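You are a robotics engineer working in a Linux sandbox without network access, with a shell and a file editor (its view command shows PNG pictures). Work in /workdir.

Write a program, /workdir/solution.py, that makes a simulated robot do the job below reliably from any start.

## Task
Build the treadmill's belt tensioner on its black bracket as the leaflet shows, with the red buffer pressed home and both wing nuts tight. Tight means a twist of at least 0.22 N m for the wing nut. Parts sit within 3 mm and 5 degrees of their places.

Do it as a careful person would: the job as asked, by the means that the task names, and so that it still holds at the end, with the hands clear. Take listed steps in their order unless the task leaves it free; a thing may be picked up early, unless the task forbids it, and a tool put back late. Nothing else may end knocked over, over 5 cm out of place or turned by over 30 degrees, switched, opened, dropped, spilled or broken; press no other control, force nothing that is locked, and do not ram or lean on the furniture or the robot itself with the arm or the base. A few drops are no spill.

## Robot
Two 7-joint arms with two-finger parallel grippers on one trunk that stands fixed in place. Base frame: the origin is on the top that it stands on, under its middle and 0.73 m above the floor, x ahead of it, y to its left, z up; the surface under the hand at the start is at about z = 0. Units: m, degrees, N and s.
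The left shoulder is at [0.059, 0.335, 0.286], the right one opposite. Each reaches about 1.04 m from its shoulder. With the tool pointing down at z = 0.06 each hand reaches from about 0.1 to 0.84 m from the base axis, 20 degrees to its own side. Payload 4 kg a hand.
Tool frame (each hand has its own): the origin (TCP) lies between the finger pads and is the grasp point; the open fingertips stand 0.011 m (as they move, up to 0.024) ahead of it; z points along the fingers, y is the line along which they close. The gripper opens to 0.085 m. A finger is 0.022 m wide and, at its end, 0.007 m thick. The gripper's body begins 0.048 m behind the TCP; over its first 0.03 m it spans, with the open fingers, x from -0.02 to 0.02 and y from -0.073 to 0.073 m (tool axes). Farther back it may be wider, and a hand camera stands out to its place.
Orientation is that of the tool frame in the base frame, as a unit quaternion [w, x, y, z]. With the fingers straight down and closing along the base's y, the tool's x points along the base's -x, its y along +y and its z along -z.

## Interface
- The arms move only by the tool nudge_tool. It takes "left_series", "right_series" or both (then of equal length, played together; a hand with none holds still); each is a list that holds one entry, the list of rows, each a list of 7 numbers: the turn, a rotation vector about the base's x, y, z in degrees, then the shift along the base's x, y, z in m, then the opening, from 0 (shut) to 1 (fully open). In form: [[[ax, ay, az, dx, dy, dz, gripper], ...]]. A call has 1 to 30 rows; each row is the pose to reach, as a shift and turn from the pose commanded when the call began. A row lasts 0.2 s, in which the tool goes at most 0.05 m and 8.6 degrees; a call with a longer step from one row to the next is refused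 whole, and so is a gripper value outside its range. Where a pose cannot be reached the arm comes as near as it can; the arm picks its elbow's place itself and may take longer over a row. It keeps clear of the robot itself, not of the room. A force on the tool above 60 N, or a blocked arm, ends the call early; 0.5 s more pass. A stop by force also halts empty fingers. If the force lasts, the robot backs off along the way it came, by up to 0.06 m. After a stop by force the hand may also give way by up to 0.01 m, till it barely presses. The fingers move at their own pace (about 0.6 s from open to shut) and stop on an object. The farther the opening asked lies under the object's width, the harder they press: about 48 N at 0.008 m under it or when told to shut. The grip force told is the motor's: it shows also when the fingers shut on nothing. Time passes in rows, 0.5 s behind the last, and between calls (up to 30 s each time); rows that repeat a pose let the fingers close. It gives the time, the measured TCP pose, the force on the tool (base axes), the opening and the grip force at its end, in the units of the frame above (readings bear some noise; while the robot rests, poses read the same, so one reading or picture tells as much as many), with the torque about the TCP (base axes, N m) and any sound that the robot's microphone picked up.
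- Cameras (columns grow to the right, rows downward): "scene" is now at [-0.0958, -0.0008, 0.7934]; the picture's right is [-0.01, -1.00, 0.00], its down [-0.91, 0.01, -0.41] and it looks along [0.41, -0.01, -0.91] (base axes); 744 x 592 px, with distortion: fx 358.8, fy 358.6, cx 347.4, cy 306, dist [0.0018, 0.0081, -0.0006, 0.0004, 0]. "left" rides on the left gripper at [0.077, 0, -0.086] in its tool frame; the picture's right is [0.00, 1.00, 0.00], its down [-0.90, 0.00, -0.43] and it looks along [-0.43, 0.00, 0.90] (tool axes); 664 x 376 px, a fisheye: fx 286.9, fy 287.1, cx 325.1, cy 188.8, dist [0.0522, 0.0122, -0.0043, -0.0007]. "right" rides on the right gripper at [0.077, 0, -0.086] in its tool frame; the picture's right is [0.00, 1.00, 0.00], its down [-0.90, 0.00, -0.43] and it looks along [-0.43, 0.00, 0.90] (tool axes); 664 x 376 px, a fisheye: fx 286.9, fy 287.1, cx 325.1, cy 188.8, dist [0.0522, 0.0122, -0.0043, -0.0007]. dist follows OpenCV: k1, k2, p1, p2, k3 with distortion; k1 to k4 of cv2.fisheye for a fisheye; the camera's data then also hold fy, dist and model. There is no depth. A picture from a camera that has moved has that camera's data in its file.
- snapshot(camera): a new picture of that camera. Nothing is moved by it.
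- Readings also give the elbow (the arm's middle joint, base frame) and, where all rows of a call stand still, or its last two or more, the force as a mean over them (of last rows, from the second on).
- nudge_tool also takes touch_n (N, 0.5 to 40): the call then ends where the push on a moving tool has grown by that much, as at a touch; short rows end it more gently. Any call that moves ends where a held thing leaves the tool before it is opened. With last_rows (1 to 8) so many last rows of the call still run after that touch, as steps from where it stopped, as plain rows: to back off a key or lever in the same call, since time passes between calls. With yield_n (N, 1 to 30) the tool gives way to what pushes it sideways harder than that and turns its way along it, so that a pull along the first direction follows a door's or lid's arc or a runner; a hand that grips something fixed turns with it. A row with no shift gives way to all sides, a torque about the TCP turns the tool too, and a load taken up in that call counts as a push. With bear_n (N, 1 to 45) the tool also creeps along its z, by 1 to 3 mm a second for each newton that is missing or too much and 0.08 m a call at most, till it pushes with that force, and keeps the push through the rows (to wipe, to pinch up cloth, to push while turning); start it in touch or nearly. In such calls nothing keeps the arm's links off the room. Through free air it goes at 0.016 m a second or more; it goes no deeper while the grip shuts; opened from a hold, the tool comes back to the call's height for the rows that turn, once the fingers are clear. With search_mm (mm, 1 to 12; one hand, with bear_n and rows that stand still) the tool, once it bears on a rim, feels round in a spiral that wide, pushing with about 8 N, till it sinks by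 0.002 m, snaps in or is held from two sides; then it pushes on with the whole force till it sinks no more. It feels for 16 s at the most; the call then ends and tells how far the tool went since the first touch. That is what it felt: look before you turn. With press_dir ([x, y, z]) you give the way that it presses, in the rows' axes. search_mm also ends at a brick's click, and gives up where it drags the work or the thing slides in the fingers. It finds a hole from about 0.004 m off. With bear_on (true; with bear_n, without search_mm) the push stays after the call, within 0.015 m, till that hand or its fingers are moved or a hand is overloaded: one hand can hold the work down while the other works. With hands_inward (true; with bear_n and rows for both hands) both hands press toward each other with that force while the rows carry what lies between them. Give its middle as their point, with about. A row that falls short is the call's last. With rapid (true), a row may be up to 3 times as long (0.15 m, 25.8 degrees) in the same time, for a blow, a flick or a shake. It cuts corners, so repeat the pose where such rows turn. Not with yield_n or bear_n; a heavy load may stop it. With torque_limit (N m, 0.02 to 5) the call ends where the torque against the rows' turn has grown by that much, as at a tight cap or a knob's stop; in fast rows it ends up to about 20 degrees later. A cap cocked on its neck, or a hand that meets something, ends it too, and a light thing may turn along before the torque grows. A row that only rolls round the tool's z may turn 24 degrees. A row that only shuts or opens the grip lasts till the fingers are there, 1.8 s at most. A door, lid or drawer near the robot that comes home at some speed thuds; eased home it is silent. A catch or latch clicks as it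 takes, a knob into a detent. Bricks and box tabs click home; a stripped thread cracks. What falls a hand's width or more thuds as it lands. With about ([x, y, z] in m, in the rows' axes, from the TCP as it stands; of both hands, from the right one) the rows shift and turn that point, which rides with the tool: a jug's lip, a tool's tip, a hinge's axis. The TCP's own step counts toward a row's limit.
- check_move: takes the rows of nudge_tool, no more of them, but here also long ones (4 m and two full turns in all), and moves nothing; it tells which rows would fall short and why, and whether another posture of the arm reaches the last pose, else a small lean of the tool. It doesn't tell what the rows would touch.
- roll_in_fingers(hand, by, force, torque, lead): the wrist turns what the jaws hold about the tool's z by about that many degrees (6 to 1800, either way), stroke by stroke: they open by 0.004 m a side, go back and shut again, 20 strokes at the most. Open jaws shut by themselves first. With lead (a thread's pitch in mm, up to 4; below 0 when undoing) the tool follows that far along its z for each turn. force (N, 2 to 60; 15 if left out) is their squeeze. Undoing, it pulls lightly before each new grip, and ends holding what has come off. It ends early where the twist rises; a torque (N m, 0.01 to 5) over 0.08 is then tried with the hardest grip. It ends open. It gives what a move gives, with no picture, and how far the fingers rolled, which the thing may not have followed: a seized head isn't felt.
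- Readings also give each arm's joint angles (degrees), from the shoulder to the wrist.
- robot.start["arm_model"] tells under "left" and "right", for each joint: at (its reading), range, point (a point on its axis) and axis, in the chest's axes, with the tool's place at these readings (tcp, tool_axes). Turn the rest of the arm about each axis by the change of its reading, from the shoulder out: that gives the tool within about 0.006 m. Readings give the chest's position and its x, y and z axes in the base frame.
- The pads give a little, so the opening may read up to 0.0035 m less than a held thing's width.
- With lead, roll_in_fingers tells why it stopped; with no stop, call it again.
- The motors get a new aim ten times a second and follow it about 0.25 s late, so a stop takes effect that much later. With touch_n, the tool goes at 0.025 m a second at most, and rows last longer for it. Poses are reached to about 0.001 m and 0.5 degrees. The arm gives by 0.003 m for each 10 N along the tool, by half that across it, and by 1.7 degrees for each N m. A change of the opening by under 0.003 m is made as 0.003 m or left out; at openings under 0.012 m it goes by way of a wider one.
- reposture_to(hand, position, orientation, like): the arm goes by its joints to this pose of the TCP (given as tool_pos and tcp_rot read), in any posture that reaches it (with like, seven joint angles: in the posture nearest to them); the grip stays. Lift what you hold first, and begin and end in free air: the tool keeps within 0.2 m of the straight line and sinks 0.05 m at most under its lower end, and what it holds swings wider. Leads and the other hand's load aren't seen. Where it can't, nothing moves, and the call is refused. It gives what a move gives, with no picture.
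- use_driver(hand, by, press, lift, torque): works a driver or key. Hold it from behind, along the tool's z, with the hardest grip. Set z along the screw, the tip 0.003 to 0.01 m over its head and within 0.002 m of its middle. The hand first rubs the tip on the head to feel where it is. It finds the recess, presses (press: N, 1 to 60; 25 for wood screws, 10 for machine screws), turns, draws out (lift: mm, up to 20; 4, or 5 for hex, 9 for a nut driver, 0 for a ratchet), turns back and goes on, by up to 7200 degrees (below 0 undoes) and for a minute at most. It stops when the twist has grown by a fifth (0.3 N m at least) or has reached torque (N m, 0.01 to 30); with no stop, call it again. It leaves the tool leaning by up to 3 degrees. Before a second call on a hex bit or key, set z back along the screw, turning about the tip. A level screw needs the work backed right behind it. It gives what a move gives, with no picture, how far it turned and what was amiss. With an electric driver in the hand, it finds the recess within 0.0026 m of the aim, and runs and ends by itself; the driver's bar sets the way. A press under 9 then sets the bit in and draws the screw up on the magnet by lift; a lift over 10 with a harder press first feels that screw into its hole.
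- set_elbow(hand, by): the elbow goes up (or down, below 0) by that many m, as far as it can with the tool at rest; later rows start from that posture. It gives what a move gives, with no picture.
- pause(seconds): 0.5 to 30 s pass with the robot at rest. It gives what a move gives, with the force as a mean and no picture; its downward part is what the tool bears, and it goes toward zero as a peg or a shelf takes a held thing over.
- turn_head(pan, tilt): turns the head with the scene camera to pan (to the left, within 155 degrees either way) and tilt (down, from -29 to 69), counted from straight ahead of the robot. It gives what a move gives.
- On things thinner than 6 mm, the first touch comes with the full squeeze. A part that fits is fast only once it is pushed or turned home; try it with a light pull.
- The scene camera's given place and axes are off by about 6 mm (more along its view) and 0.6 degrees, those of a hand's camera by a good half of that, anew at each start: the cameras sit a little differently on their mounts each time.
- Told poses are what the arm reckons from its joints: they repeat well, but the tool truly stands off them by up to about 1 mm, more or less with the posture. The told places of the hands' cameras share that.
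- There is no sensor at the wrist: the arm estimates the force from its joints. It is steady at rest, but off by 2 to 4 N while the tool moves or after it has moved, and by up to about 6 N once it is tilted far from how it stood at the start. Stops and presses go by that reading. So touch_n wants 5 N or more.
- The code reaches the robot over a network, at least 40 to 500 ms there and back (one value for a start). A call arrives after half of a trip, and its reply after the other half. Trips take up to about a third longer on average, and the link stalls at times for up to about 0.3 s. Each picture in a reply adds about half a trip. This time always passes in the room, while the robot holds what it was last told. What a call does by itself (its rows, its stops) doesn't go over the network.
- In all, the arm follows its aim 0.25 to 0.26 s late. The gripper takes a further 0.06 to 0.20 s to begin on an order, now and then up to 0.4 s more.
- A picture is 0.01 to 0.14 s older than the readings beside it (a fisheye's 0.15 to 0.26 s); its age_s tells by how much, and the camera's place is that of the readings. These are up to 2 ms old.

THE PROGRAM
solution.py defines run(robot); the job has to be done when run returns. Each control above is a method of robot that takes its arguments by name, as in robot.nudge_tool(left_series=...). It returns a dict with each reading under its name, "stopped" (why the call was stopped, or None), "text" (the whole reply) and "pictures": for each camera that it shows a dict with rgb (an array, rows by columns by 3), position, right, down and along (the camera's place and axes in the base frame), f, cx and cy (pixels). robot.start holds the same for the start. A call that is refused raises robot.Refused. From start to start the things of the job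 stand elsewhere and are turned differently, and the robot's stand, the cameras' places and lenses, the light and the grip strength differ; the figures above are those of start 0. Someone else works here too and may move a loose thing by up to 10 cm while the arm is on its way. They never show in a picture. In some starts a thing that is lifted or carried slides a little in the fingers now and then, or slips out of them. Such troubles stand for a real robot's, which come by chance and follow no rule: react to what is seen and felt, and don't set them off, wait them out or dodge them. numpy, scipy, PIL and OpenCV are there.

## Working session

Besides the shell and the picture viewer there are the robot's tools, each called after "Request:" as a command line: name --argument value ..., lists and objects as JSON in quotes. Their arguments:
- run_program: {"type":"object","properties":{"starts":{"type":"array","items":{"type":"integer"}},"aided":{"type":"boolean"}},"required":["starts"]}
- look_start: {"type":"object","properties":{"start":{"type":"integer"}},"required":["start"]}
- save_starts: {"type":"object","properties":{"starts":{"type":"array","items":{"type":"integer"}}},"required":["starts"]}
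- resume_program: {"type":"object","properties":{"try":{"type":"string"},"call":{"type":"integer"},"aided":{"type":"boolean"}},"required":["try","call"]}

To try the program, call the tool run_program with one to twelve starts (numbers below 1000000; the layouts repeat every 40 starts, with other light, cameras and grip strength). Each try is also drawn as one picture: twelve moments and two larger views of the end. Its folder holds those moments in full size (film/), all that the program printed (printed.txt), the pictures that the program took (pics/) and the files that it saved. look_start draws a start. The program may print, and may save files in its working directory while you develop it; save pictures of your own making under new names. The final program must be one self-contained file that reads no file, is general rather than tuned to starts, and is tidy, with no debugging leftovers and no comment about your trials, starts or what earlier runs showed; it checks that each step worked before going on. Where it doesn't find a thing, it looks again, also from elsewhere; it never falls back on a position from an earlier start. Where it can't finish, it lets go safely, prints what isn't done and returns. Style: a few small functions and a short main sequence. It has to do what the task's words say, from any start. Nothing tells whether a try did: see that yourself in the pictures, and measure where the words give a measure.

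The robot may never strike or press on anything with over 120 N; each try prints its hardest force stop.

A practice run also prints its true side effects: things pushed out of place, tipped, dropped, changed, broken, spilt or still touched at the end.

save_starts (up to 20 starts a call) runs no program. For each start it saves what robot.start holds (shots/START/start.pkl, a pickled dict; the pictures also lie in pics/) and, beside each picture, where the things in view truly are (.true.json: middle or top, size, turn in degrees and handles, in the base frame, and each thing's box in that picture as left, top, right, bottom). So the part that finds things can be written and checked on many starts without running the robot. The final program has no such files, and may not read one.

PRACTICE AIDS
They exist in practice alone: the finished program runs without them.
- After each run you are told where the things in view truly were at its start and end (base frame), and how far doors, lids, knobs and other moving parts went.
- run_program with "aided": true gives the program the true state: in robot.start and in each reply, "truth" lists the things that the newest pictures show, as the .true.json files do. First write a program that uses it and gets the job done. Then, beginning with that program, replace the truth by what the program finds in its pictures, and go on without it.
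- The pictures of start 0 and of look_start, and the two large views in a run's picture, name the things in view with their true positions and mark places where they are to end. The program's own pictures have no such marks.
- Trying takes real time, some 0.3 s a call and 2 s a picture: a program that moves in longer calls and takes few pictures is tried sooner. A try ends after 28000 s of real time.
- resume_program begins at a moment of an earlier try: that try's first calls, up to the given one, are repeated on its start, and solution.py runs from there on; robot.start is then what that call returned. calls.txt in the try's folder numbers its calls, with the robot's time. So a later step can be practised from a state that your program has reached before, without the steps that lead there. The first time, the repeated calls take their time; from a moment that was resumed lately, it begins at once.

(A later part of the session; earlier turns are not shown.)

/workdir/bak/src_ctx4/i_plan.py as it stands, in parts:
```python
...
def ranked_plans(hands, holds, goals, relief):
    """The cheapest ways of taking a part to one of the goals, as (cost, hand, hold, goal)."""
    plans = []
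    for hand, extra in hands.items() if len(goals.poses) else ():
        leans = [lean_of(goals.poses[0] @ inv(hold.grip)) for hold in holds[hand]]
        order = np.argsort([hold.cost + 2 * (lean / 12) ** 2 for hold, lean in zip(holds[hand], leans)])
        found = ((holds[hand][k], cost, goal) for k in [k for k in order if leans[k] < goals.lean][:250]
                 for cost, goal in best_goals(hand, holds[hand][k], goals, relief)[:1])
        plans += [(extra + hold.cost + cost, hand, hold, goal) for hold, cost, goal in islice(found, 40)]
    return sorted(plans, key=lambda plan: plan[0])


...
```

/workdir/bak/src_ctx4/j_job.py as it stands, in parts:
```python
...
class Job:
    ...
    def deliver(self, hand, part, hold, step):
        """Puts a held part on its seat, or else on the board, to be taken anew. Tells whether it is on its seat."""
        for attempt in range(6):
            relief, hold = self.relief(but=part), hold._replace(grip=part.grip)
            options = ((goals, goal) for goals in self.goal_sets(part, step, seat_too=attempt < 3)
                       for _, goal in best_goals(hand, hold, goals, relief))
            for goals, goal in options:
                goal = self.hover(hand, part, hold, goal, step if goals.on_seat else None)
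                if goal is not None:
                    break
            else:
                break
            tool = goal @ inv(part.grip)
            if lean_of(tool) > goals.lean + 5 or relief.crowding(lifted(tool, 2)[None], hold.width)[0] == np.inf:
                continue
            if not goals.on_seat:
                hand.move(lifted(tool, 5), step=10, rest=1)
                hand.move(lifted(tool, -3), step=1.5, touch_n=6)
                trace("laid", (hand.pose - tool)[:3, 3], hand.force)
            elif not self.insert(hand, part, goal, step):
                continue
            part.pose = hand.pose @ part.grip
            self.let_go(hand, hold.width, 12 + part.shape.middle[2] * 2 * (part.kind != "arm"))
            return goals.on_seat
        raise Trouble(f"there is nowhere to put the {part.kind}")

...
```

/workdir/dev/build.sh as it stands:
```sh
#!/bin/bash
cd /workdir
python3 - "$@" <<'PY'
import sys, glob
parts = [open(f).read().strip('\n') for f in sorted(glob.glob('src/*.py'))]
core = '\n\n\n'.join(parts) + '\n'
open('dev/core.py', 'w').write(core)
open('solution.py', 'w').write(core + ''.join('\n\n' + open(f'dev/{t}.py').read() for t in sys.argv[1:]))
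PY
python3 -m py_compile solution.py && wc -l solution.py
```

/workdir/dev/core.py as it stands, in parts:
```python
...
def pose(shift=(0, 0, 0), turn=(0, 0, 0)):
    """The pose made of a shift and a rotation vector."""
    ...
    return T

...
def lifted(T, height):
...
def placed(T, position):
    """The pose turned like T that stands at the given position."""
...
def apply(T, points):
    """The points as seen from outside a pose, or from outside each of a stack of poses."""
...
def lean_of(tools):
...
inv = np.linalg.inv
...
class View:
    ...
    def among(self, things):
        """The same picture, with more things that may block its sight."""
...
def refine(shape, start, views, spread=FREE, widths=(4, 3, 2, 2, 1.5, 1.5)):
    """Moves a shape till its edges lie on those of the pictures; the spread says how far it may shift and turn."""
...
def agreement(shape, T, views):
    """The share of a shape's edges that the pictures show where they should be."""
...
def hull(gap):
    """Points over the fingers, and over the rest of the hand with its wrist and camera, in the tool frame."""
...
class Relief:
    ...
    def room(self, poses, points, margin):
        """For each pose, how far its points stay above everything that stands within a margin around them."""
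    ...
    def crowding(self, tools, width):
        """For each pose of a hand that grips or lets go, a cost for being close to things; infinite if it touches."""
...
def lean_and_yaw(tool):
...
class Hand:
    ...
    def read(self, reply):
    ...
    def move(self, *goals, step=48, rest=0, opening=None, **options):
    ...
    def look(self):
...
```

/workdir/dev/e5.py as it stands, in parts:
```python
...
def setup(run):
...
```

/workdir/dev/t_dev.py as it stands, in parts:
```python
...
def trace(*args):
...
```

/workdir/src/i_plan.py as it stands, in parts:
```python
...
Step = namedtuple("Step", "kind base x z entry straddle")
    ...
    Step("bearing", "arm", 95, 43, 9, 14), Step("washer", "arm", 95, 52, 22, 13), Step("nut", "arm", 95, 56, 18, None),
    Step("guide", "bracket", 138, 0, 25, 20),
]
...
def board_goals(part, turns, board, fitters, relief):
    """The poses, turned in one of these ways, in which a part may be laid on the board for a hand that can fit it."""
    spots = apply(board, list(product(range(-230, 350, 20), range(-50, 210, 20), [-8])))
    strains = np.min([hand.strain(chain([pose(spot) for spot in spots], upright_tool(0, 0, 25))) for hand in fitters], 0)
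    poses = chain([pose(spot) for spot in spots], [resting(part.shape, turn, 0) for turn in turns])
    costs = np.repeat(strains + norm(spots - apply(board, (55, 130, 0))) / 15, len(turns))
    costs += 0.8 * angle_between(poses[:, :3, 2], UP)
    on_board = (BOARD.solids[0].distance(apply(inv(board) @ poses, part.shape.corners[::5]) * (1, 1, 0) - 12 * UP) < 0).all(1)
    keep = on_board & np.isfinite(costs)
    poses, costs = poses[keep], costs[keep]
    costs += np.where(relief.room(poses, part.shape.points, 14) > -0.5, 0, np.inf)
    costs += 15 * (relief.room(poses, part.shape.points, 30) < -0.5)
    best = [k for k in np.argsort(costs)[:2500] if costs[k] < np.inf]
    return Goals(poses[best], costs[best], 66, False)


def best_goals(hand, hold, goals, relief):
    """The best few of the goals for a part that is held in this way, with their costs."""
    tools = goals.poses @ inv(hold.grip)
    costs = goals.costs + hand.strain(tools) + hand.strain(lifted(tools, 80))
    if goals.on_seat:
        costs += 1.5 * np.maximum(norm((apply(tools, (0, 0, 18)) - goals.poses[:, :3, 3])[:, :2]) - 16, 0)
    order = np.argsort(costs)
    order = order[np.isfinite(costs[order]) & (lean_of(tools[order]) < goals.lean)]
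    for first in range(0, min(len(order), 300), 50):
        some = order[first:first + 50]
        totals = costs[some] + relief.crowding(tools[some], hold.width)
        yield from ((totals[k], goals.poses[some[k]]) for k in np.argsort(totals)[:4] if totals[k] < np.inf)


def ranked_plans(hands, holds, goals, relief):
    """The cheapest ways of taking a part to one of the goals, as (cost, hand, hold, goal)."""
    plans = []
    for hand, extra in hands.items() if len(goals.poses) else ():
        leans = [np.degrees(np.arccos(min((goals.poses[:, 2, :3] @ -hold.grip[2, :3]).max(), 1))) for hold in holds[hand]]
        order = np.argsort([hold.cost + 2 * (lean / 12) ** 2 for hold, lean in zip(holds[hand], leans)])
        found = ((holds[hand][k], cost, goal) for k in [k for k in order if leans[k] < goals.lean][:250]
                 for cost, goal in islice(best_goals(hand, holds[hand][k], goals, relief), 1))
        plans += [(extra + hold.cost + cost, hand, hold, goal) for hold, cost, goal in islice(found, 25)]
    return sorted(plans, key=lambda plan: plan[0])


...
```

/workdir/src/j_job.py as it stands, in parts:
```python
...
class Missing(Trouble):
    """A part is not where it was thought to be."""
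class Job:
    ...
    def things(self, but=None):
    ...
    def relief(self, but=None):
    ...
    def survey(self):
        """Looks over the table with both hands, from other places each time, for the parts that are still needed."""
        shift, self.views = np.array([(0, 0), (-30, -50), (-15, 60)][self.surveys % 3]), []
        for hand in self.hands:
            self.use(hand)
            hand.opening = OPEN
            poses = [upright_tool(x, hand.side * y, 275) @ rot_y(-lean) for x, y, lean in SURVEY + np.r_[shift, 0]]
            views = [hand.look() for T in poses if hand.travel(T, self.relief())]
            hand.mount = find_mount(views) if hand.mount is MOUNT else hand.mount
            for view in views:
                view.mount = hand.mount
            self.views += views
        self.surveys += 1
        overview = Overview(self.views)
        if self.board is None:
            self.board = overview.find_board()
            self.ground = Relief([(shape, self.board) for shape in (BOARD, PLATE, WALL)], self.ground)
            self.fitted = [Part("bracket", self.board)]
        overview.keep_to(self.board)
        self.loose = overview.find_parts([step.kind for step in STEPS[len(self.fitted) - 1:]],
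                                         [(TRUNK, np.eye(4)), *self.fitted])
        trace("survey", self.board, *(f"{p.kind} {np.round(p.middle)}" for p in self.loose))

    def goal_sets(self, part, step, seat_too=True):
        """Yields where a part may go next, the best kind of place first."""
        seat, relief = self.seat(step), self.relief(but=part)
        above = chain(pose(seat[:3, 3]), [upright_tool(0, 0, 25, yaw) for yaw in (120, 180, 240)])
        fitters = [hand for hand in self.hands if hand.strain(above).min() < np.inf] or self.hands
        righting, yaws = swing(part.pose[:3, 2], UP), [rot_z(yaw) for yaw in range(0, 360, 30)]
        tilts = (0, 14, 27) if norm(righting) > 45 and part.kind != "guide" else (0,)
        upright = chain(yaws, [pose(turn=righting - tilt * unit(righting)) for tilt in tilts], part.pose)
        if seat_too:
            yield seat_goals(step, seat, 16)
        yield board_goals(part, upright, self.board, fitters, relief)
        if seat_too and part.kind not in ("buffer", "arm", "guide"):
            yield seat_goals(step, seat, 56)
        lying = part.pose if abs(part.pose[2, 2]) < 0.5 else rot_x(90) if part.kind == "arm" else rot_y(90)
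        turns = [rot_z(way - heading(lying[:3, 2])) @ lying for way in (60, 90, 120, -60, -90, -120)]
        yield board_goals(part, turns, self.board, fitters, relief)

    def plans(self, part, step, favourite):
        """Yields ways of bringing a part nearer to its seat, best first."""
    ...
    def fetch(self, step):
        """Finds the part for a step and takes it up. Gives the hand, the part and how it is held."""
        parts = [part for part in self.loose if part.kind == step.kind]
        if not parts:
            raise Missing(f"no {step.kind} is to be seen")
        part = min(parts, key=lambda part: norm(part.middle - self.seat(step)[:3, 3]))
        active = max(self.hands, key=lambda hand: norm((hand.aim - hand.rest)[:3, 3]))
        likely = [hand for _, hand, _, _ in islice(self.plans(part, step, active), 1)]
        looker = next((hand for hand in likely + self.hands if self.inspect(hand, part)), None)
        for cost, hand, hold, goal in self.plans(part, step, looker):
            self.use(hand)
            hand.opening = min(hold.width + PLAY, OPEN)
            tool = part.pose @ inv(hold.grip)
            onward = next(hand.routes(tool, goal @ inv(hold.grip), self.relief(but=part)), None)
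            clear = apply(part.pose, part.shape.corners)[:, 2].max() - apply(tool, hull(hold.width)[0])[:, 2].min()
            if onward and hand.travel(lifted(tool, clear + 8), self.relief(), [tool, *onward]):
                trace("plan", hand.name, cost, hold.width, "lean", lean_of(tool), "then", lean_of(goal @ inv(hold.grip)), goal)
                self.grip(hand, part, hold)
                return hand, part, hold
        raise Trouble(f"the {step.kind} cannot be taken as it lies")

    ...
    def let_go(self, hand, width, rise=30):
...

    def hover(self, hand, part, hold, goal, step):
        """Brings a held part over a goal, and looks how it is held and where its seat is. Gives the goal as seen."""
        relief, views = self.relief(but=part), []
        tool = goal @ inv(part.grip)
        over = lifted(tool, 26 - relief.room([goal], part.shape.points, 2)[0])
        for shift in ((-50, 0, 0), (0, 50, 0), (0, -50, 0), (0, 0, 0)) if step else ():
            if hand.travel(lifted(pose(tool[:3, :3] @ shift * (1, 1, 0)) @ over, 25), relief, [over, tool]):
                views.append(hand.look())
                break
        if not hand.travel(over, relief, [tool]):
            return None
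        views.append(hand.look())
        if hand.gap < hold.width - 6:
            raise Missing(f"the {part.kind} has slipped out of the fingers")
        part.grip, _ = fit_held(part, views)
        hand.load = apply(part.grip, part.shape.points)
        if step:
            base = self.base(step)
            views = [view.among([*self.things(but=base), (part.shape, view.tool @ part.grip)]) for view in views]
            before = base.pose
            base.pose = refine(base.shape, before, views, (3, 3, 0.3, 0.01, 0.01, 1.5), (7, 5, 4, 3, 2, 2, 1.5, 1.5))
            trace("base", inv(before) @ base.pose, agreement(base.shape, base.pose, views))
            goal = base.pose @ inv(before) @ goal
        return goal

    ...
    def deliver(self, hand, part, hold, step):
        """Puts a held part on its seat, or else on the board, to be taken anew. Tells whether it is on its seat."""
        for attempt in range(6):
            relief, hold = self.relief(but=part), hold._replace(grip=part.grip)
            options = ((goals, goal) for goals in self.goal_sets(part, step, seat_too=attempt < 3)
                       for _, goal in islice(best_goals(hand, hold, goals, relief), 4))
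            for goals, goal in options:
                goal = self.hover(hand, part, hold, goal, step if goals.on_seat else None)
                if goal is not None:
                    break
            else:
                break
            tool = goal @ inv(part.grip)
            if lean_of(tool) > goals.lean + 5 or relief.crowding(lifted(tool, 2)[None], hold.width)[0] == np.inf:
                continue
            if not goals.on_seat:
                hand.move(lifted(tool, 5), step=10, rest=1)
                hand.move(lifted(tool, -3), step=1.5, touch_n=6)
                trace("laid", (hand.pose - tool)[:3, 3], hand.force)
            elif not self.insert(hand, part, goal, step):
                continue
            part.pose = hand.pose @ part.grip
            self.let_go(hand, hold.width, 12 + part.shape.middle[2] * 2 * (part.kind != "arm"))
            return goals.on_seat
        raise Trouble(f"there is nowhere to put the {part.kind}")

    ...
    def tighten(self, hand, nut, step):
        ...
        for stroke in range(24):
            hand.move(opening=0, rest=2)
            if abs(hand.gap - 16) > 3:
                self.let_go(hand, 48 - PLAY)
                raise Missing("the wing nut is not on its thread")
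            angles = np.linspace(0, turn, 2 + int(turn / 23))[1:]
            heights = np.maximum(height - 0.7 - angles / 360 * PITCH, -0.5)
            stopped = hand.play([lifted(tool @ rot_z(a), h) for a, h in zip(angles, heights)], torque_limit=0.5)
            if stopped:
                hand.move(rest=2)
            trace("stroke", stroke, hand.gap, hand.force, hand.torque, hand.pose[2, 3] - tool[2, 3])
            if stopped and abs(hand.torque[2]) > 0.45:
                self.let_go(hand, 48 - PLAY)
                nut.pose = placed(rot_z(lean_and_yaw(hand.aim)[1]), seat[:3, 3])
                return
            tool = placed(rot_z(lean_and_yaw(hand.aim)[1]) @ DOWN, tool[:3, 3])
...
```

```bash
cd /workdir && python3 - <<'E'
p='src/i_plan.py'; s=open(p).read()
s=s.replace("""    order = np.argsort(costs)
    order = order[np.isfinite(costs[order]) & (lean_of(tools[order]) < goals.lean)]
    for first in range(0, min(len(order), 300), 50):
        some = order[first:first + 50]
        totals = costs[some] + relief.crowding(tools[some], hold.width)
        yield from ((totals[k], goals.poses[some[k]]) for k in np.argsort(totals)[:4] if totals[k] < np.inf)
""","""    best = np.argsort(costs)
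    best = best[np.isfinite(costs[best]) & (lean_of(tools[best]) < goals.lean)]
    best = best[relief.room(tools[best], hull(hold.width)[1][::5], 7) > 3][:120]
    costs = costs[best] + relief.crowding(tools[best], hold.width)
    return [(costs[k], goals.poses[best[k]]) for k in np.argsort(costs)[:4] if costs[k] < np.inf]
""")
s=s.replace("in islice(best_goals(hand, holds[hand][k], goals, relief), 1))","in best_goals(hand, holds[hand][k], goals, relief)[:1])")
s=s.replace("np.argsort(costs)[:2500] if","np.argsort(costs)[:4000] if")
open(p,'w').write(s)
p='src/j_job.py'; s=open(p).read()
s=s.replace("for _, goal in islice(best_goals(hand, hold, goals, relief), 4))","for _, goal in best_goals(hand, hold, goals, relief))")
open(p,'w').write(s)
E
dev/build.sh t_log t_dev
export OMP_NUM_THREADS=1; (dev/py e4.py 0 2 > /tmp/a0.txt 2>&1 & dev/py e4.py 1 2 > /tmp/a1.txt 2>&1; wait); cat /tmp/a0.txt /tmp/a1.txt
```

```text
1338 solution.py
42 | bus L12 | buf R51:10>30b R5 | arm L36 | was L15 | nut L22 | spa L13 | bea L13 | pul L12 | bea L22^4 | was L15 | nut L70:30>33bt27 L22 | gui L82:40>50b L9 15s
50 | bus L16 | buf R21 | arm R26:8>10 | was R15 | nut R80:25>43bt27 R22 | spa R25 | bea L21 | pul L12 | bea L23^4 | was L15 | nut L74:30>33bt27 L22 | gui L166:30>60b L79:50>40b L6 17s
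54 | bus R51:2>30b R12 | buf R6 | arm R13 | was R15 | nut R114:5>63bt27 R21 | spa R82b R72:20>43bt27 R15 | bea L28:10>10 | pul L14:10>10 | bea R31^4 | was R16 | nut R89:21>43bt27 R22 | gui L91:40>50b L9 20s
63 | bus L24:10>10 | buf L19:10>10 | arm L40:16>20b R26:10>10 | was L37:10>10 | nut L76:30>33bt27 L35:10>10 | spa R87:32>10 | bea R13 | pul R13 | bea R22^4 | was R15 | nut R80:30>33bt27 R29:10>10 | gui R16:10>10 11s
70 | bus R44:28>10 | buf R5 | arm R17:5>0 | was R15 | nut R78:36>33bt27 R22 | spa L24 | bea L16 | pul L12 | bea R32^4 | was R15 | nut R69:30>33bt27 R22 | gui R23:10>10 11s
77 | bus R41:24>10 | buf R10 | arm L77:10>10 | was L15 | nut L96b L74:30>33bt27 L22 | spa L75:30>33bt27 L12 | bea L40:10>10 | pul L12 | bea R35^4 | was R21 | nut R75:30>33bt27 R26 | gui R22:10>10b L14 17s
47 | bus L15 | buf R13 | arm R21 | was R15 | nut L113:3>63bt27 L22 | spa L13 | bea L15 | pul L13 | bea R30^4 | was R15 | nut L105:10>53bt27 L22 | gui R98:38>60b R11 13s
51 | bus R26:9>10 | buf R18 | arm R19:10>10 | was R17 | nut R79:30>33bt27 R22 | spa R14 | bea L21 | pul L15:10>0 | bea L22^4 | was L15 | nut L80:27>43bt27 L22 | gui L9 12s
60 | bus L14:10>10 | buf R13 | arm R36:24>0 | was R15 | nut R75:32>33bt27 R22 | spa L21 | bea L16 | pul L12 | bea L33^4 | was L15 | nut L72:30>33bt27 L22 | gui R63:30>30b L13 13s
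69 | bus R23 | buf L57:32>10 | arm R33:15>0 | was R15 | nut R71:30>33bt27 R22 | spa R15 | bea L23 | pul L18:12>0 | bea R30^4 | was R15 | nut R101:0>63bt27 R22 | gui R20 11s
75 | bus R17 | buf R5 | arm L35 | was L15 | nut L103:10>10b L70:30>33bt27 L22 | spa L14:5>0 | bea L13 | pul L12 | bea L24^4 | was L15 | nut R96:10>53bt27 R22 | gui R6 12s
79 | bus R23:10>10 | buf R9 | arm R15:7>0 | was R15 | nut L91:30>33bt27 L22 | spa L20 | bea L30:10>10 | pul L18:10>10 | bea R35^4 | was R20 | nut R74:30>33bt27 R26 | gui R54:30>30b L16 12s
```

```bash
cd /workdir && ls runs; ls runs/013_start2; tail -30 runs/013_start2/printed.txt | cut -c1-420
```

```text
003_start0
004_start0
005_start2
006_start0
006_start40
007_start14
007_start23
007_start39
008_start2
009_start2
010_start2
011_start2
012_start2
013_start2
014_start42
014_start47
014_start50
014_start51
014_start54
014_start60
014_start63
014_start69
014_start70
014_start75
014_start77
014_start79
calls.txt
film
film.png
log.pkl
pics
printed.txt
solution.py
stroke 10 5 t 250.8 [250.4 105.2  68.1] yaw 129.9 F [-1.3  0.8 -3.4] T [-0.1  -0.11 -0.11] gap 15.9 41.4 stop  []
stroke 10 6 t 251.8 [250.5 105.2  68. ] yaw 114.9 F [-1.8  0.8 -2. ] T [-0.01 -0.31 -0.06] gap 15.9 41.6 stop  []
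stroke 10 7 t 252.9 [250.5 105.2  68. ] yaw 100.1 F [-0.9 -1.8 -2.2] T [ 0.2  -0.06 -0.16] gap 15.9 42.2 stop  []
stroke 10 8 t 253.9 [250.6 105.2  67.9] yaw 85.0 F [-1.3  0.9  1.3] T [-0.09 -0.12 -0.05] gap 15.9 41.3 stop  []
stroke 10 9 t 255.0 [250.7 105.2  67.8] yaw 70.0 F [-1.  -1.5  1.4] T [ 0.37 -0.08  0.01] gap 15.9 41.5 stop  []
stroke 10 10 t 256.0 [250.7 105.1  67.8] yaw 55.0 F [-1.3  0.2  0.2] T [ 0.1  -0.09 -0.12] gap 15.9 42.2 stop  []
stroke 10 11 t 257.1 [250.7 105.   67.7] yaw 40.0 F [-2.8  0.5  1.8] T [ 0.1  -0.25 -0.05] gap 15.9 41.5 stop  []
regrip t 263.2 [250.6 104.7  67.1] yaw -139.9 F [-1.8  0.6 -2.4] T [ 0.01 -0.13 -0.11] gap 15.9 41.8 stop  []
stroke 11 0 t 264.3 [250.6 104.8  67.1] yaw -155.0 F [-1.7 -0.7 -1.4] T [ 0.29 -0.2  -0.05] gap 15.9 41.7 stop  []
stroke 11 1 t 265.3 [250.6 104.8  67. ] yaw -169.9 F [-1.  -1.1 -3. ] T [ 0.22 -0.21  0.02] gap 15.9 41.5 stop  []
stroke 11 2 t 266.4 [250.6 104.7  67. ] yaw 175.0 F [-2.4 -0.9 -1.6] T [ 0.27 -0.32 -0.05] gap 15.9 41.6 stop  []
stroke 11 3 t 267.4 [250.6 104.7  67. ] yaw 160.0 F [-1.3  0.  -2.1] T [-0.06 -0.16 -0.06] gap 15.9 41.5 stop  []
stroke 11 4 t 268.5 [250.6 104.8  67. ] yaw 145.0 F [-1.5 -1.2 -2.5] T [ 0.23 -0.27 -0.06] gap 15.9 42.0 stop  []
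stroke 11 5 t 269.6 [250.6 104.8  67. ] yaw 130.1 F [-1.8 -0.4  1.9] T [ 0.25 -0.26  0.1 ] gap 15.9 41.5 stop  []
stroke 11 6 t 270.6 [250.5 104.8  67. ] yaw 115.0 F [-0.2 -1.   1.4] T [ 0.27 -0.05  0.18] gap 15.9 42.1 stop  []
stroke 11 7 t 271.6 [250.6 104.8  67. ] yaw 99.9 F [-2.7 -1.3  1.7] T [ 0.48 -0.12 -0.17] gap 15.9 41.8 stop  []
stroke 11 8 t 272.7 [250.6 104.8  67. ] yaw 84.7 F [-2.2 -0.8  1. ] T [ 0.23 -0.15 -0.08] gap 15.9 42.3 stop  []
stroke 11 9 t 273.8 [250.6 104.7  67. ] yaw 69.9 F [-2.2  0.3  1.2] T [ 0.05 -0.37 -0.16] gap 15.9 42.1 stop  []
stroke 11 10 t 274.8 [250.6 104.7  67. ] yaw 55.0 F [-2.3  0.9  0.9] T [-0.09 -0.1  -0.11] gap 15.9 41.6 stop  []
stroke 11 11 t 275.8 [250.5 104.6  67. ] yaw 39.9 F [-0.3  0.2  1.7] T [ 0.18  0.   -0.06] gap 15.9 41.9 stop  []
regrip t 282.2 [250.6 104.5  67.5] yaw -140.1 F [-2.3  0.8  3.6] T [ 0.19 -0.17 -0.07] gap 15.9 41.9 stop  []
stroke 12 0 t 283.3 [250.8 104.6  67.3] yaw -154.9 F [-1.9  0.6  1.6] T [ 0.06 -0.4  -0.13] gap 15.2 42.4 stop  []
stroke 12 1 t 284.3 [250.8 104.7  67.2] yaw -169.9 F [-1.5 -0.4  0.1] T [ 0.11 -0.22  0.18] gap 14.9 41.7 stop  []
stroke 12 2 t 285.4 [250.8 104.7  67.2] yaw 175.8 F [-1.8 -2.2  1.7] T [ 0.29 -0.14  0.4 ] gap 15.2 41.5 stop  []
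stroke 12 3 t 286.4 [250.9 104.7  67.2] yaw 161.2 F [-4.9 -2.3  3.7] T [ 0.4  -0.53  0.78] gap 15.2 41.6 stop  []
stroke 12 4 t 287.5 [251.  104.7  67.2] yaw 146.6 F [-3.5 -1.1  3.8] T [ 0.17 -0.18  1.  ] gap 15.9 41.7 stop  []
stroke 12 5 t 288.5 [251.3 104.6  66.9] yaw 132.2 F [-2.4 -1.3  3.2] T [0.33 0.11 1.2 ] gap 16.4 41.5 stop  []
stroke 12 6 t 289.6 [251.3 104.6  66.9] yaw 117.9 F [-4.9 -0.2  3.1] T [-0.31 -0.74  1.34] gap 17.2 41.7 stop  []
stroke 12 7 t 290.6 [251.2 104.6  66.7] yaw 103.1 F [-0.9  0.4  5.2] T [0.18 0.15 1.64] gap 20.0 41.6 stop  []
open t 293.9 [251.  104.8  66.7] yaw 102.0 F [-2.4 -1.1 -1.7] T [ 0.31 -0.36 -0.08] gap 47.6 0.1 stop  []
```

```bash
cd /workdir && python3 - <<'E'
p='src/i_plan.py'; s=open(p).read()
s=s.replace('Step("guide", "bracket", 138, 0, 25, 20)','Step("guide", "bracket", 138, 0, 25, 0)')
open(p,'w').write(s)

p='src/j_job.py'; s=open(p).read()
s=s.replace("""        yield board_goals(part, turns, self.board, fitters, relief)

""","""        yield board_goals(part, turns, self.board, fitters, relief)

""")
s=s.replace("""        tool = part.pose @ inv(hold.grip)
        hand.move(lifted(tool, -0.5), step=4, touch_n=9)
""","""        views = [hand.look().among(self.things(but=part))]
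        T = refine(part.shape, part.pose, views, (2, 2, 0.01, 0.01, 0.01, 2))
        trace("before grip", (T - part.pose)[:3, 3], agreement(part.shape, T, views))
        if agreement(part.shape, T, views) < 0.4:
            raise Missing(f"the {part.kind} is no longer where it was")
        part.pose = T
        tool = part.pose @ inv(hold.grip)
        hand.move(placed(tool, (*tool[:2, 3], hand.aim[2, 3])))
        hand.move(lifted(tool, -0.5), step=4, touch_n=9)
""")
s=s.replace("""    def hover(self""","""    def set_down(self, hand):
        \"\"\"Lowers what a hand still holds till it touches something, and lets go of it there.\"\"\"
        if len(hand.load) and hand.gap > 6:
            hand.move(lifted(hand.aim, -apply(hand.aim, hand.load)[:, 2].min()), step=4, touch_n=7)
            self.let_go(hand, hand.gap)
        hand.load = np.zeros((0, 3))

    def hover(self""")
s=s.replace("""                for hand in self.hands:
                    hand.load = np.zeros((0, 3))
""","""                for hand in self.hands:
                    self.set_down(hand)
""")
s=s.replace("""            if stopped:
                hand.move(rest=2)
            trace("stroke", stroke, hand.gap, hand.force, hand.torque, hand.pose[2, 3] - tool[2, 3])
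""","""            trace("stroke", stroke, hand.gap, hand.force, hand.torque, hand.pose[2, 3] - tool[2, 3], lean_and_yaw(hand.pose)[1])
            if stopped:
                hand.move(rest=2)
                trace("still", hand.gap, hand.force, hand.torque, hand.pose[2, 3] - tool[2, 3], lean_and_yaw(hand.pose)[1])
""")
open(p,'w').write(s)
E
dev/build.sh t_log t_dev
```

```text
1353 solution.py
```

Request:
run_program --starts '[42,50,51,75]' --aided true

```text
start 42: the program ran to its end; ended at 376 s after 258 calls; force stops 1, the hardest at 60 N; side effects: none; picture: runs/015_start42/film.png
truly, at the start (base frame, m): pivot bush middle [0.122, 0.01, 0.011], turned -103.0 degrees; swing arm middle [0.302, 0.349, 0.046], turned -144.0 degrees; thick washer middle [0.38, 0.2, 0.019], turned -90.0 degrees; axle spacer middle [0.243, -0.11, 0.015], turned -101.0 degrees; ball bearing middle [0.22, -0.17, 0.022], turned -90.0 degrees; idler pulley middle [0.099, -0.138, 0.014], turned 43.0 degrees; ball bearing middle [0.385, -0.17, 0.022], turned -90.0 degrees; thick washer middle [0.38, -0.095, 0.019], turned -90.0 degrees; belt guide middle [0.133, -0.242, 0.009], turned 35.0 degrees; stop buffer middle [0.171, 0.284, 0.016], turned -107.0 degrees; wing nut middle [0.37, 0.095, 0.019], turned -90.0 degrees; wing nut middle [0.419, -0.023, 0.017], turned 178.0 degrees; peg tin middle [0.61, -0.16, 0.02], turned -90.0 degrees; peg middle [0.59, -0.25, 0.008], turned -6.0 degrees; tensioner leaflet middle [0.6, 0.25, 0.133], turned -90.0 degrees; tensioner parts board middle [0.335, 0.05, 0.011], turned -90.0 degrees
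truly, at the end (base frame, m): pivot bush middle [0.251, 0.104, 0.028], turned -113.0 degrees; swing arm middle [0.302, 0.349, 0.046], turned -144.0 degrees; thick washer middle [0.38, 0.2, 0.019], turned -90.0 degrees; axle spacer middle [0.243, -0.11, 0.015], turned -101.0 degrees; ball bearing middle [0.22, -0.17, 0.022], turned -90.0 degrees; idler pulley middle [0.099, -0.138, 0.014], turned 43.0 degrees; ball bearing middle [0.385, -0.17, 0.022], turned -90.0 degrees; thick washer middle [0.38, -0.095, 0.019], turned -90.0 degrees; belt guide middle [0.133, -0.242, 0.009], turned 35.0 degrees; stop buffer middle [0.167, 0.301, 0.016], turned -126.0 degrees; wing nut middle [0.37, 0.095, 0.019], turned -90.0 degrees; wing nut middle [0.417, -0.023, 0.017], turned 178.0 degrees; serviette middle [0.09, -0.723, 0.017], its own corners [[0.093, -0.654, 0.003], [0.021, -0.71, 0.001], [0.07, -0.859, 0.001], [0.17, -0.72, 0.001]], 34% lying open; teal t-shirt middle [0.532, -0.628, 0.022], its own corners (two of the hem, then the upper outer ends) [[0.574, -0.648, 0.001], [0.539, -0.614, 0.022], [0.616, -0.695, 0.003], [0.564, -0.554, 0.001]], the middle of its top edge [0.432, -0.706, 0.004], 24% lying open
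84 buffer: the fingers did not get hold of the buffer
99 buffer: the fingers did not get hold of the buffer
118 buffer: the fingers did not get hold of the buffer
141 buffer: the fingers did not get hold of the buffer
164 buffer: the fingers did not get hold of the buffer
187 buffer: the fingers did not get hold of the buffer
210 buffer: the fingers did not get hold of the buffer
234 buffer: the fingers did not get hold of the buffer
255 buffer: the fingers did not get hold of the buffer
255 Not done: buffer, arm, washer, nut, spacer, bearing, pulley, bearing, washer, nut, guide

start 50: the program ran to its end; ended at 361 s after 204 calls; force stops 1, the hardest at 62 N; side effects: none; picture: runs/015_start50/film.png
truly, at the start (base frame, m): pivot bush middle [0.108, 0.058, 0.011], turned -82.0 degrees; swing arm middle [0.227, 0.22, 0.05], turned -54.0 degrees; thick washer middle [0.33, 0.15, 0.019], turned -90.0 degrees; axle spacer middle [0.118, -0.02, 0.006], turned -161.0 degrees; ball bearing middle [0.17, -0.22, 0.022], turned -90.0 degrees; idler pulley middle [0.249, -0.187, 0.023], turned 113.0 degrees; ball bearing middle [0.335, -0.22, 0.022], turned -90.0 degrees; thick washer middle [0.33, -0.145, 0.019], turned -90.0 degrees; belt guide middle [0.023, -0.202, 0.031], turned -168.0 degrees; stop buffer middle [0.135, 0.252, 0.021], turned -45.0 degrees; wing nut middle [0.352, 0.093, 0.017], turned -164.0 degrees; wing nut middle [0.343, -0.095, 0.017], turned -36.0 degrees; tensioner leaflet middle [0.55, 0.2, 0.133], turned -90.0 degrees; peg tin middle [0.56, -0.21, 0.02], turned -90.0 degrees; tensioner parts board middle [0.285, 0.0, 0.011], turned -90.0 degrees; peg middle [0.54, -0.3, 0.008], turned -6.0 degrees
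truly, at the end (base frame, m): pivot bush middle [0.2, 0.054, 0.028], turned -138.0 degrees; swing arm middle [0.227, 0.22, 0.05], turned -54.0 degrees; thick washer middle [0.33, 0.15, 0.019], turned -90.0 degrees; axle spacer middle [0.118, -0.02, 0.006], turned -161.0 degrees; ball bearing middle [0.17, -0.22, 0.022], turned -90.0 degrees; idler pulley middle [0.249, -0.187, 0.023], turned 113.0 degrees; ball bearing middle [0.335, -0.22, 0.022], turned -90.0 degrees; thick washer middle [0.33, -0.145, 0.019], turned -90.0 degrees; belt guide middle [0.023, -0.202, 0.031], turned -168.0 degrees; stop buffer middle [0.149, 0.229, 0.021], turned -52.0 degrees; wing nut middle [0.35, 0.093, 0.017], turned -164.0 degrees; wing nut middle [0.341, -0.094, 0.017], turned -36.0 degrees; teal t-shirt middle [0.482, -0.678, 0.022], its own corners (two of the hem, then the upper outer ends) [[0.524, -0.698, 0.001], [0.489, -0.664, 0.022], [0.566, -0.745, 0.003], [0.514, -0.604, 0.001]], the middle of its top edge [0.382, -0.756, 0.004], 24% lying open; serviette middle [0.04, -0.773, 0.017], its own corners [[0.043, -0.704, 0.003], [-0.029, -0.76, 0.001], [0.02, -0.909, 0.001], [0.12, -0.77, 0.001]], 34% lying open
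75 buffer: the fingers did not get hold of the buffer
81 buffer: the buffer is no longer where it was
124 buffer: the fingers did not get hold of the buffer
137 buffer: the fingers did not get hold of the buffer
150 buffer: the fingers did not get hold of the buffer
163 buffer: the fingers did not get hold of the buffer
176 buffer: the fingers did not get hold of the buffer
189 buffer: the fingers did not get hold of the buffer
202 buffer: the fingers did not get hold of the buffer
202 Not done: buffer, arm, washer, nut, spacer, bearing, pulley, bearing, washer, nut, guide

start 51: the program ran to its end; ended at 394 s after 242 calls; force stops 0; side effects: none; picture: runs/015_start51/film.png
truly, at the start (base frame, m): pivot bush middle [0.165, 0.171, 0.015], turned -2.0 degrees; swing arm middle [0.3, 0.262, 0.054], turned -90.0 degrees; thick washer middle [0.38, 0.2, 0.019], turned -90.0 degrees; axle spacer middle [0.154, 0.106, 0.006], turned -2.0 degrees; ball bearing middle [0.22, -0.17, 0.022], turned -90.0 degrees; idler pulley middle [0.152, -0.052, 0.018], turned -180.0 degrees; ball bearing middle [0.385, -0.17, 0.022], turned -90.0 degrees; thick washer middle [0.38, -0.095, 0.019], turned -90.0 degrees; belt guide middle [0.317, -0.186, 0.04], turned 6.0 degrees; stop buffer middle [0.151, 0.279, 0.012], turned -12.0 degrees; wing nut middle [0.351, 0.269, 0.017], turned 53.0 degrees; wing nut middle [0.338, -0.008, 0.017], turned 176.0 degrees; tensioner parts board middle [0.335, 0.05, 0.011], turned -90.0 degrees; tensioner bracket middle [0.25, 0.05, 0.035], turned -90.0 degrees; tensioner leaflet middle [0.604, 0.241, 0.133], turned -91.0 degrees; peg tin middle [0.61, -0.16, 0.02], turned -90.0 degrees
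truly, at the end (base frame, m): pivot bush middle [0.25, 0.106, 0.028], turned 38.0 degrees; swing arm middle [0.3, 0.263, 0.054], turned -90.0 degrees; thick washer middle [0.38, 0.2, 0.019], turned -90.0 degrees; axle spacer middle [0.154, 0.106, 0.006], turned -2.0 degrees; ball bearing middle [0.22, -0.17, 0.022], turned -90.0 degrees; idler pulley middle [0.152, -0.052, 0.018], turned -179.0 degrees; ball bearing middle [0.385, -0.17, 0.022], turned -90.0 degrees; thick washer middle [0.38, -0.095, 0.019], turned -90.0 degrees; belt guide middle [0.317, -0.186, 0.04], turned 6.0 degrees; stop buffer middle [0.123, 0.369, 0.012], turned 3.0 degrees; wing nut middle [0.35, 0.267, 0.017], turned 53.0 degrees; wing nut middle [0.336, -0.007, 0.017], turned 176.0 degrees; serviette middle [0.09, -0.723, 0.017], its own corners [[0.093, -0.654, 0.003], [0.021, -0.71, 0.001], [0.07, -0.859, 0.001], [0.17, -0.72, 0.001]], 34% lying open; teal t-shirt middle [0.532, -0.628, 0.022], its own corners (two of the hem, then the upper outer ends) [[0.574, -0.648, 0.001], [0.539, -0.614, 0.022], [0.616, -0.695, 0.003], [0.564, -0.554, 0.001]], the middle of its top edge [0.432, -0.706, 0.004], 24% lying open
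100 buffer: the fingers did not get hold of the buffer
115 buffer: the fingers did not get hold of the buffer
132 buffer: the fingers did not get hold of the buffer
141 buffer: the buffer is no longer where it was
184 buffer: the fingers did not get hold of the buffer
197 buffer: the fingers did not get hold of the buffer
214 buffer: the fingers did not get hold of the buffer
227 buffer: the fingers did not get hold of the buffer
240 buffer: the fingers did not get hold of the buffer
240 Not done: buffer, arm, washer, nut, spacer, bearing, pulley, bearing, washer, nut, guide

start 75: the program ran to its end; ended at 301 s after 191 calls; force stops 1, the hardest at 60 N; side effects: none; picture: runs/015_start75/film.png
truly, at the start (base frame, m): pivot bush middle [0.194, 0.222, 0.02], turned -177.0 degrees; swing arm middle [0.3, 0.357, 0.046], turned 176.0 degrees; thick washer middle [0.38, 0.2, 0.019], turned -90.0 degrees; axle spacer middle [0.22, -0.105, 0.023], turned -90.0 degrees; ball bearing middle [0.22, -0.17, 0.022], turned -90.0 degrees; idler pulley middle [0.119, -0.061, 0.014], turned -82.0 degrees; ball bearing middle [0.385, -0.17, 0.022], turned -90.0 degrees; thick washer middle [0.38, -0.095, 0.019], turned -90.0 degrees; belt guide middle [0.336, -0.187, 0.04], turned -169.0 degrees; stop buffer middle [0.158, 0.147, 0.012], turned 88.0 degrees; wing nut middle [0.462, 0.065, 0.017], turned 4.0 degrees; wing nut middle [0.353, -0.264, 0.017], turned 167.0 degrees; tensioner leaflet middle [0.6, 0.25, 0.133], turned -90.0 degrees; peg tin middle [0.61, -0.16, 0.02], turned -90.0 degrees; tensioner parts board middle [0.335, 0.05, 0.011], turned -90.0 degrees; peg middle [0.59, -0.25, 0.008], turned -6.0 degrees
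truly, at the end (base frame, m): pivot bush middle [0.251, 0.107, 0.028], turned 172.0 degrees; swing arm middle [0.301, 0.358, 0.046], turned 176.0 degrees; thick washer middle [0.38, 0.2, 0.019], turned -90.0 degrees; axle spacer middle [0.22, -0.105, 0.023], turned -90.0 degrees; ball bearing middle [0.22, -0.17, 0.022], turned -90.0 degrees; idler pulley middle [0.119, -0.061, 0.014], turned -82.0 degrees; ball bearing middle [0.385, -0.17, 0.022], turned -90.0 degrees; thick washer middle [0.38, -0.095, 0.019], turned -90.0 degrees; belt guide middle [0.336, -0.187, 0.04], turned -170.0 degrees; stop buffer middle [0.155, 0.148, 0.012], turned 100.0 degrees; wing nut middle [0.46, 0.065, 0.017], turned 4.0 degrees; wing nut middle [0.351, -0.264, 0.017], turned 167.0 degrees; serviette middle [0.09, -0.723, 0.017], its own corners [[0.093, -0.654, 0.003], [0.021, -0.71, 0.001], [0.07, -0.859, 0.001], [0.17, -0.72, 0.001]], 34% lying open; teal t-shirt middle [0.532, -0.628, 0.022], its own corners (two of the hem, then the upper outer ends) [[0.574, -0.648, 0.001], [0.539, -0.614, 0.022], [0.616, -0.695, 0.003], [0.564, -0.554, 0.001]], the middle of its top edge [0.432, -0.706, 0.004], 24% lying open
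85 buffer: the fingers did not get hold of the buffer
98 buffer: the fingers did not get hold of the buffer
111 buffer: the fingers did not get hold of the buffer
124 buffer: the fingers did not get hold of the buffer
137 buffer: the fingers did not get hold of the buffer
150 buffer: the fingers did not get hold of the buffer
163 buffer: the fingers did not get hold of the buffer
176 buffer: the fingers did not get hold of the buffer
189 buffer: the fingers did not get hold of the buffer
189 Not done: buffer, arm, washer, nut, spacer, bearing, pulley, bearing, washer, nut, guide
```

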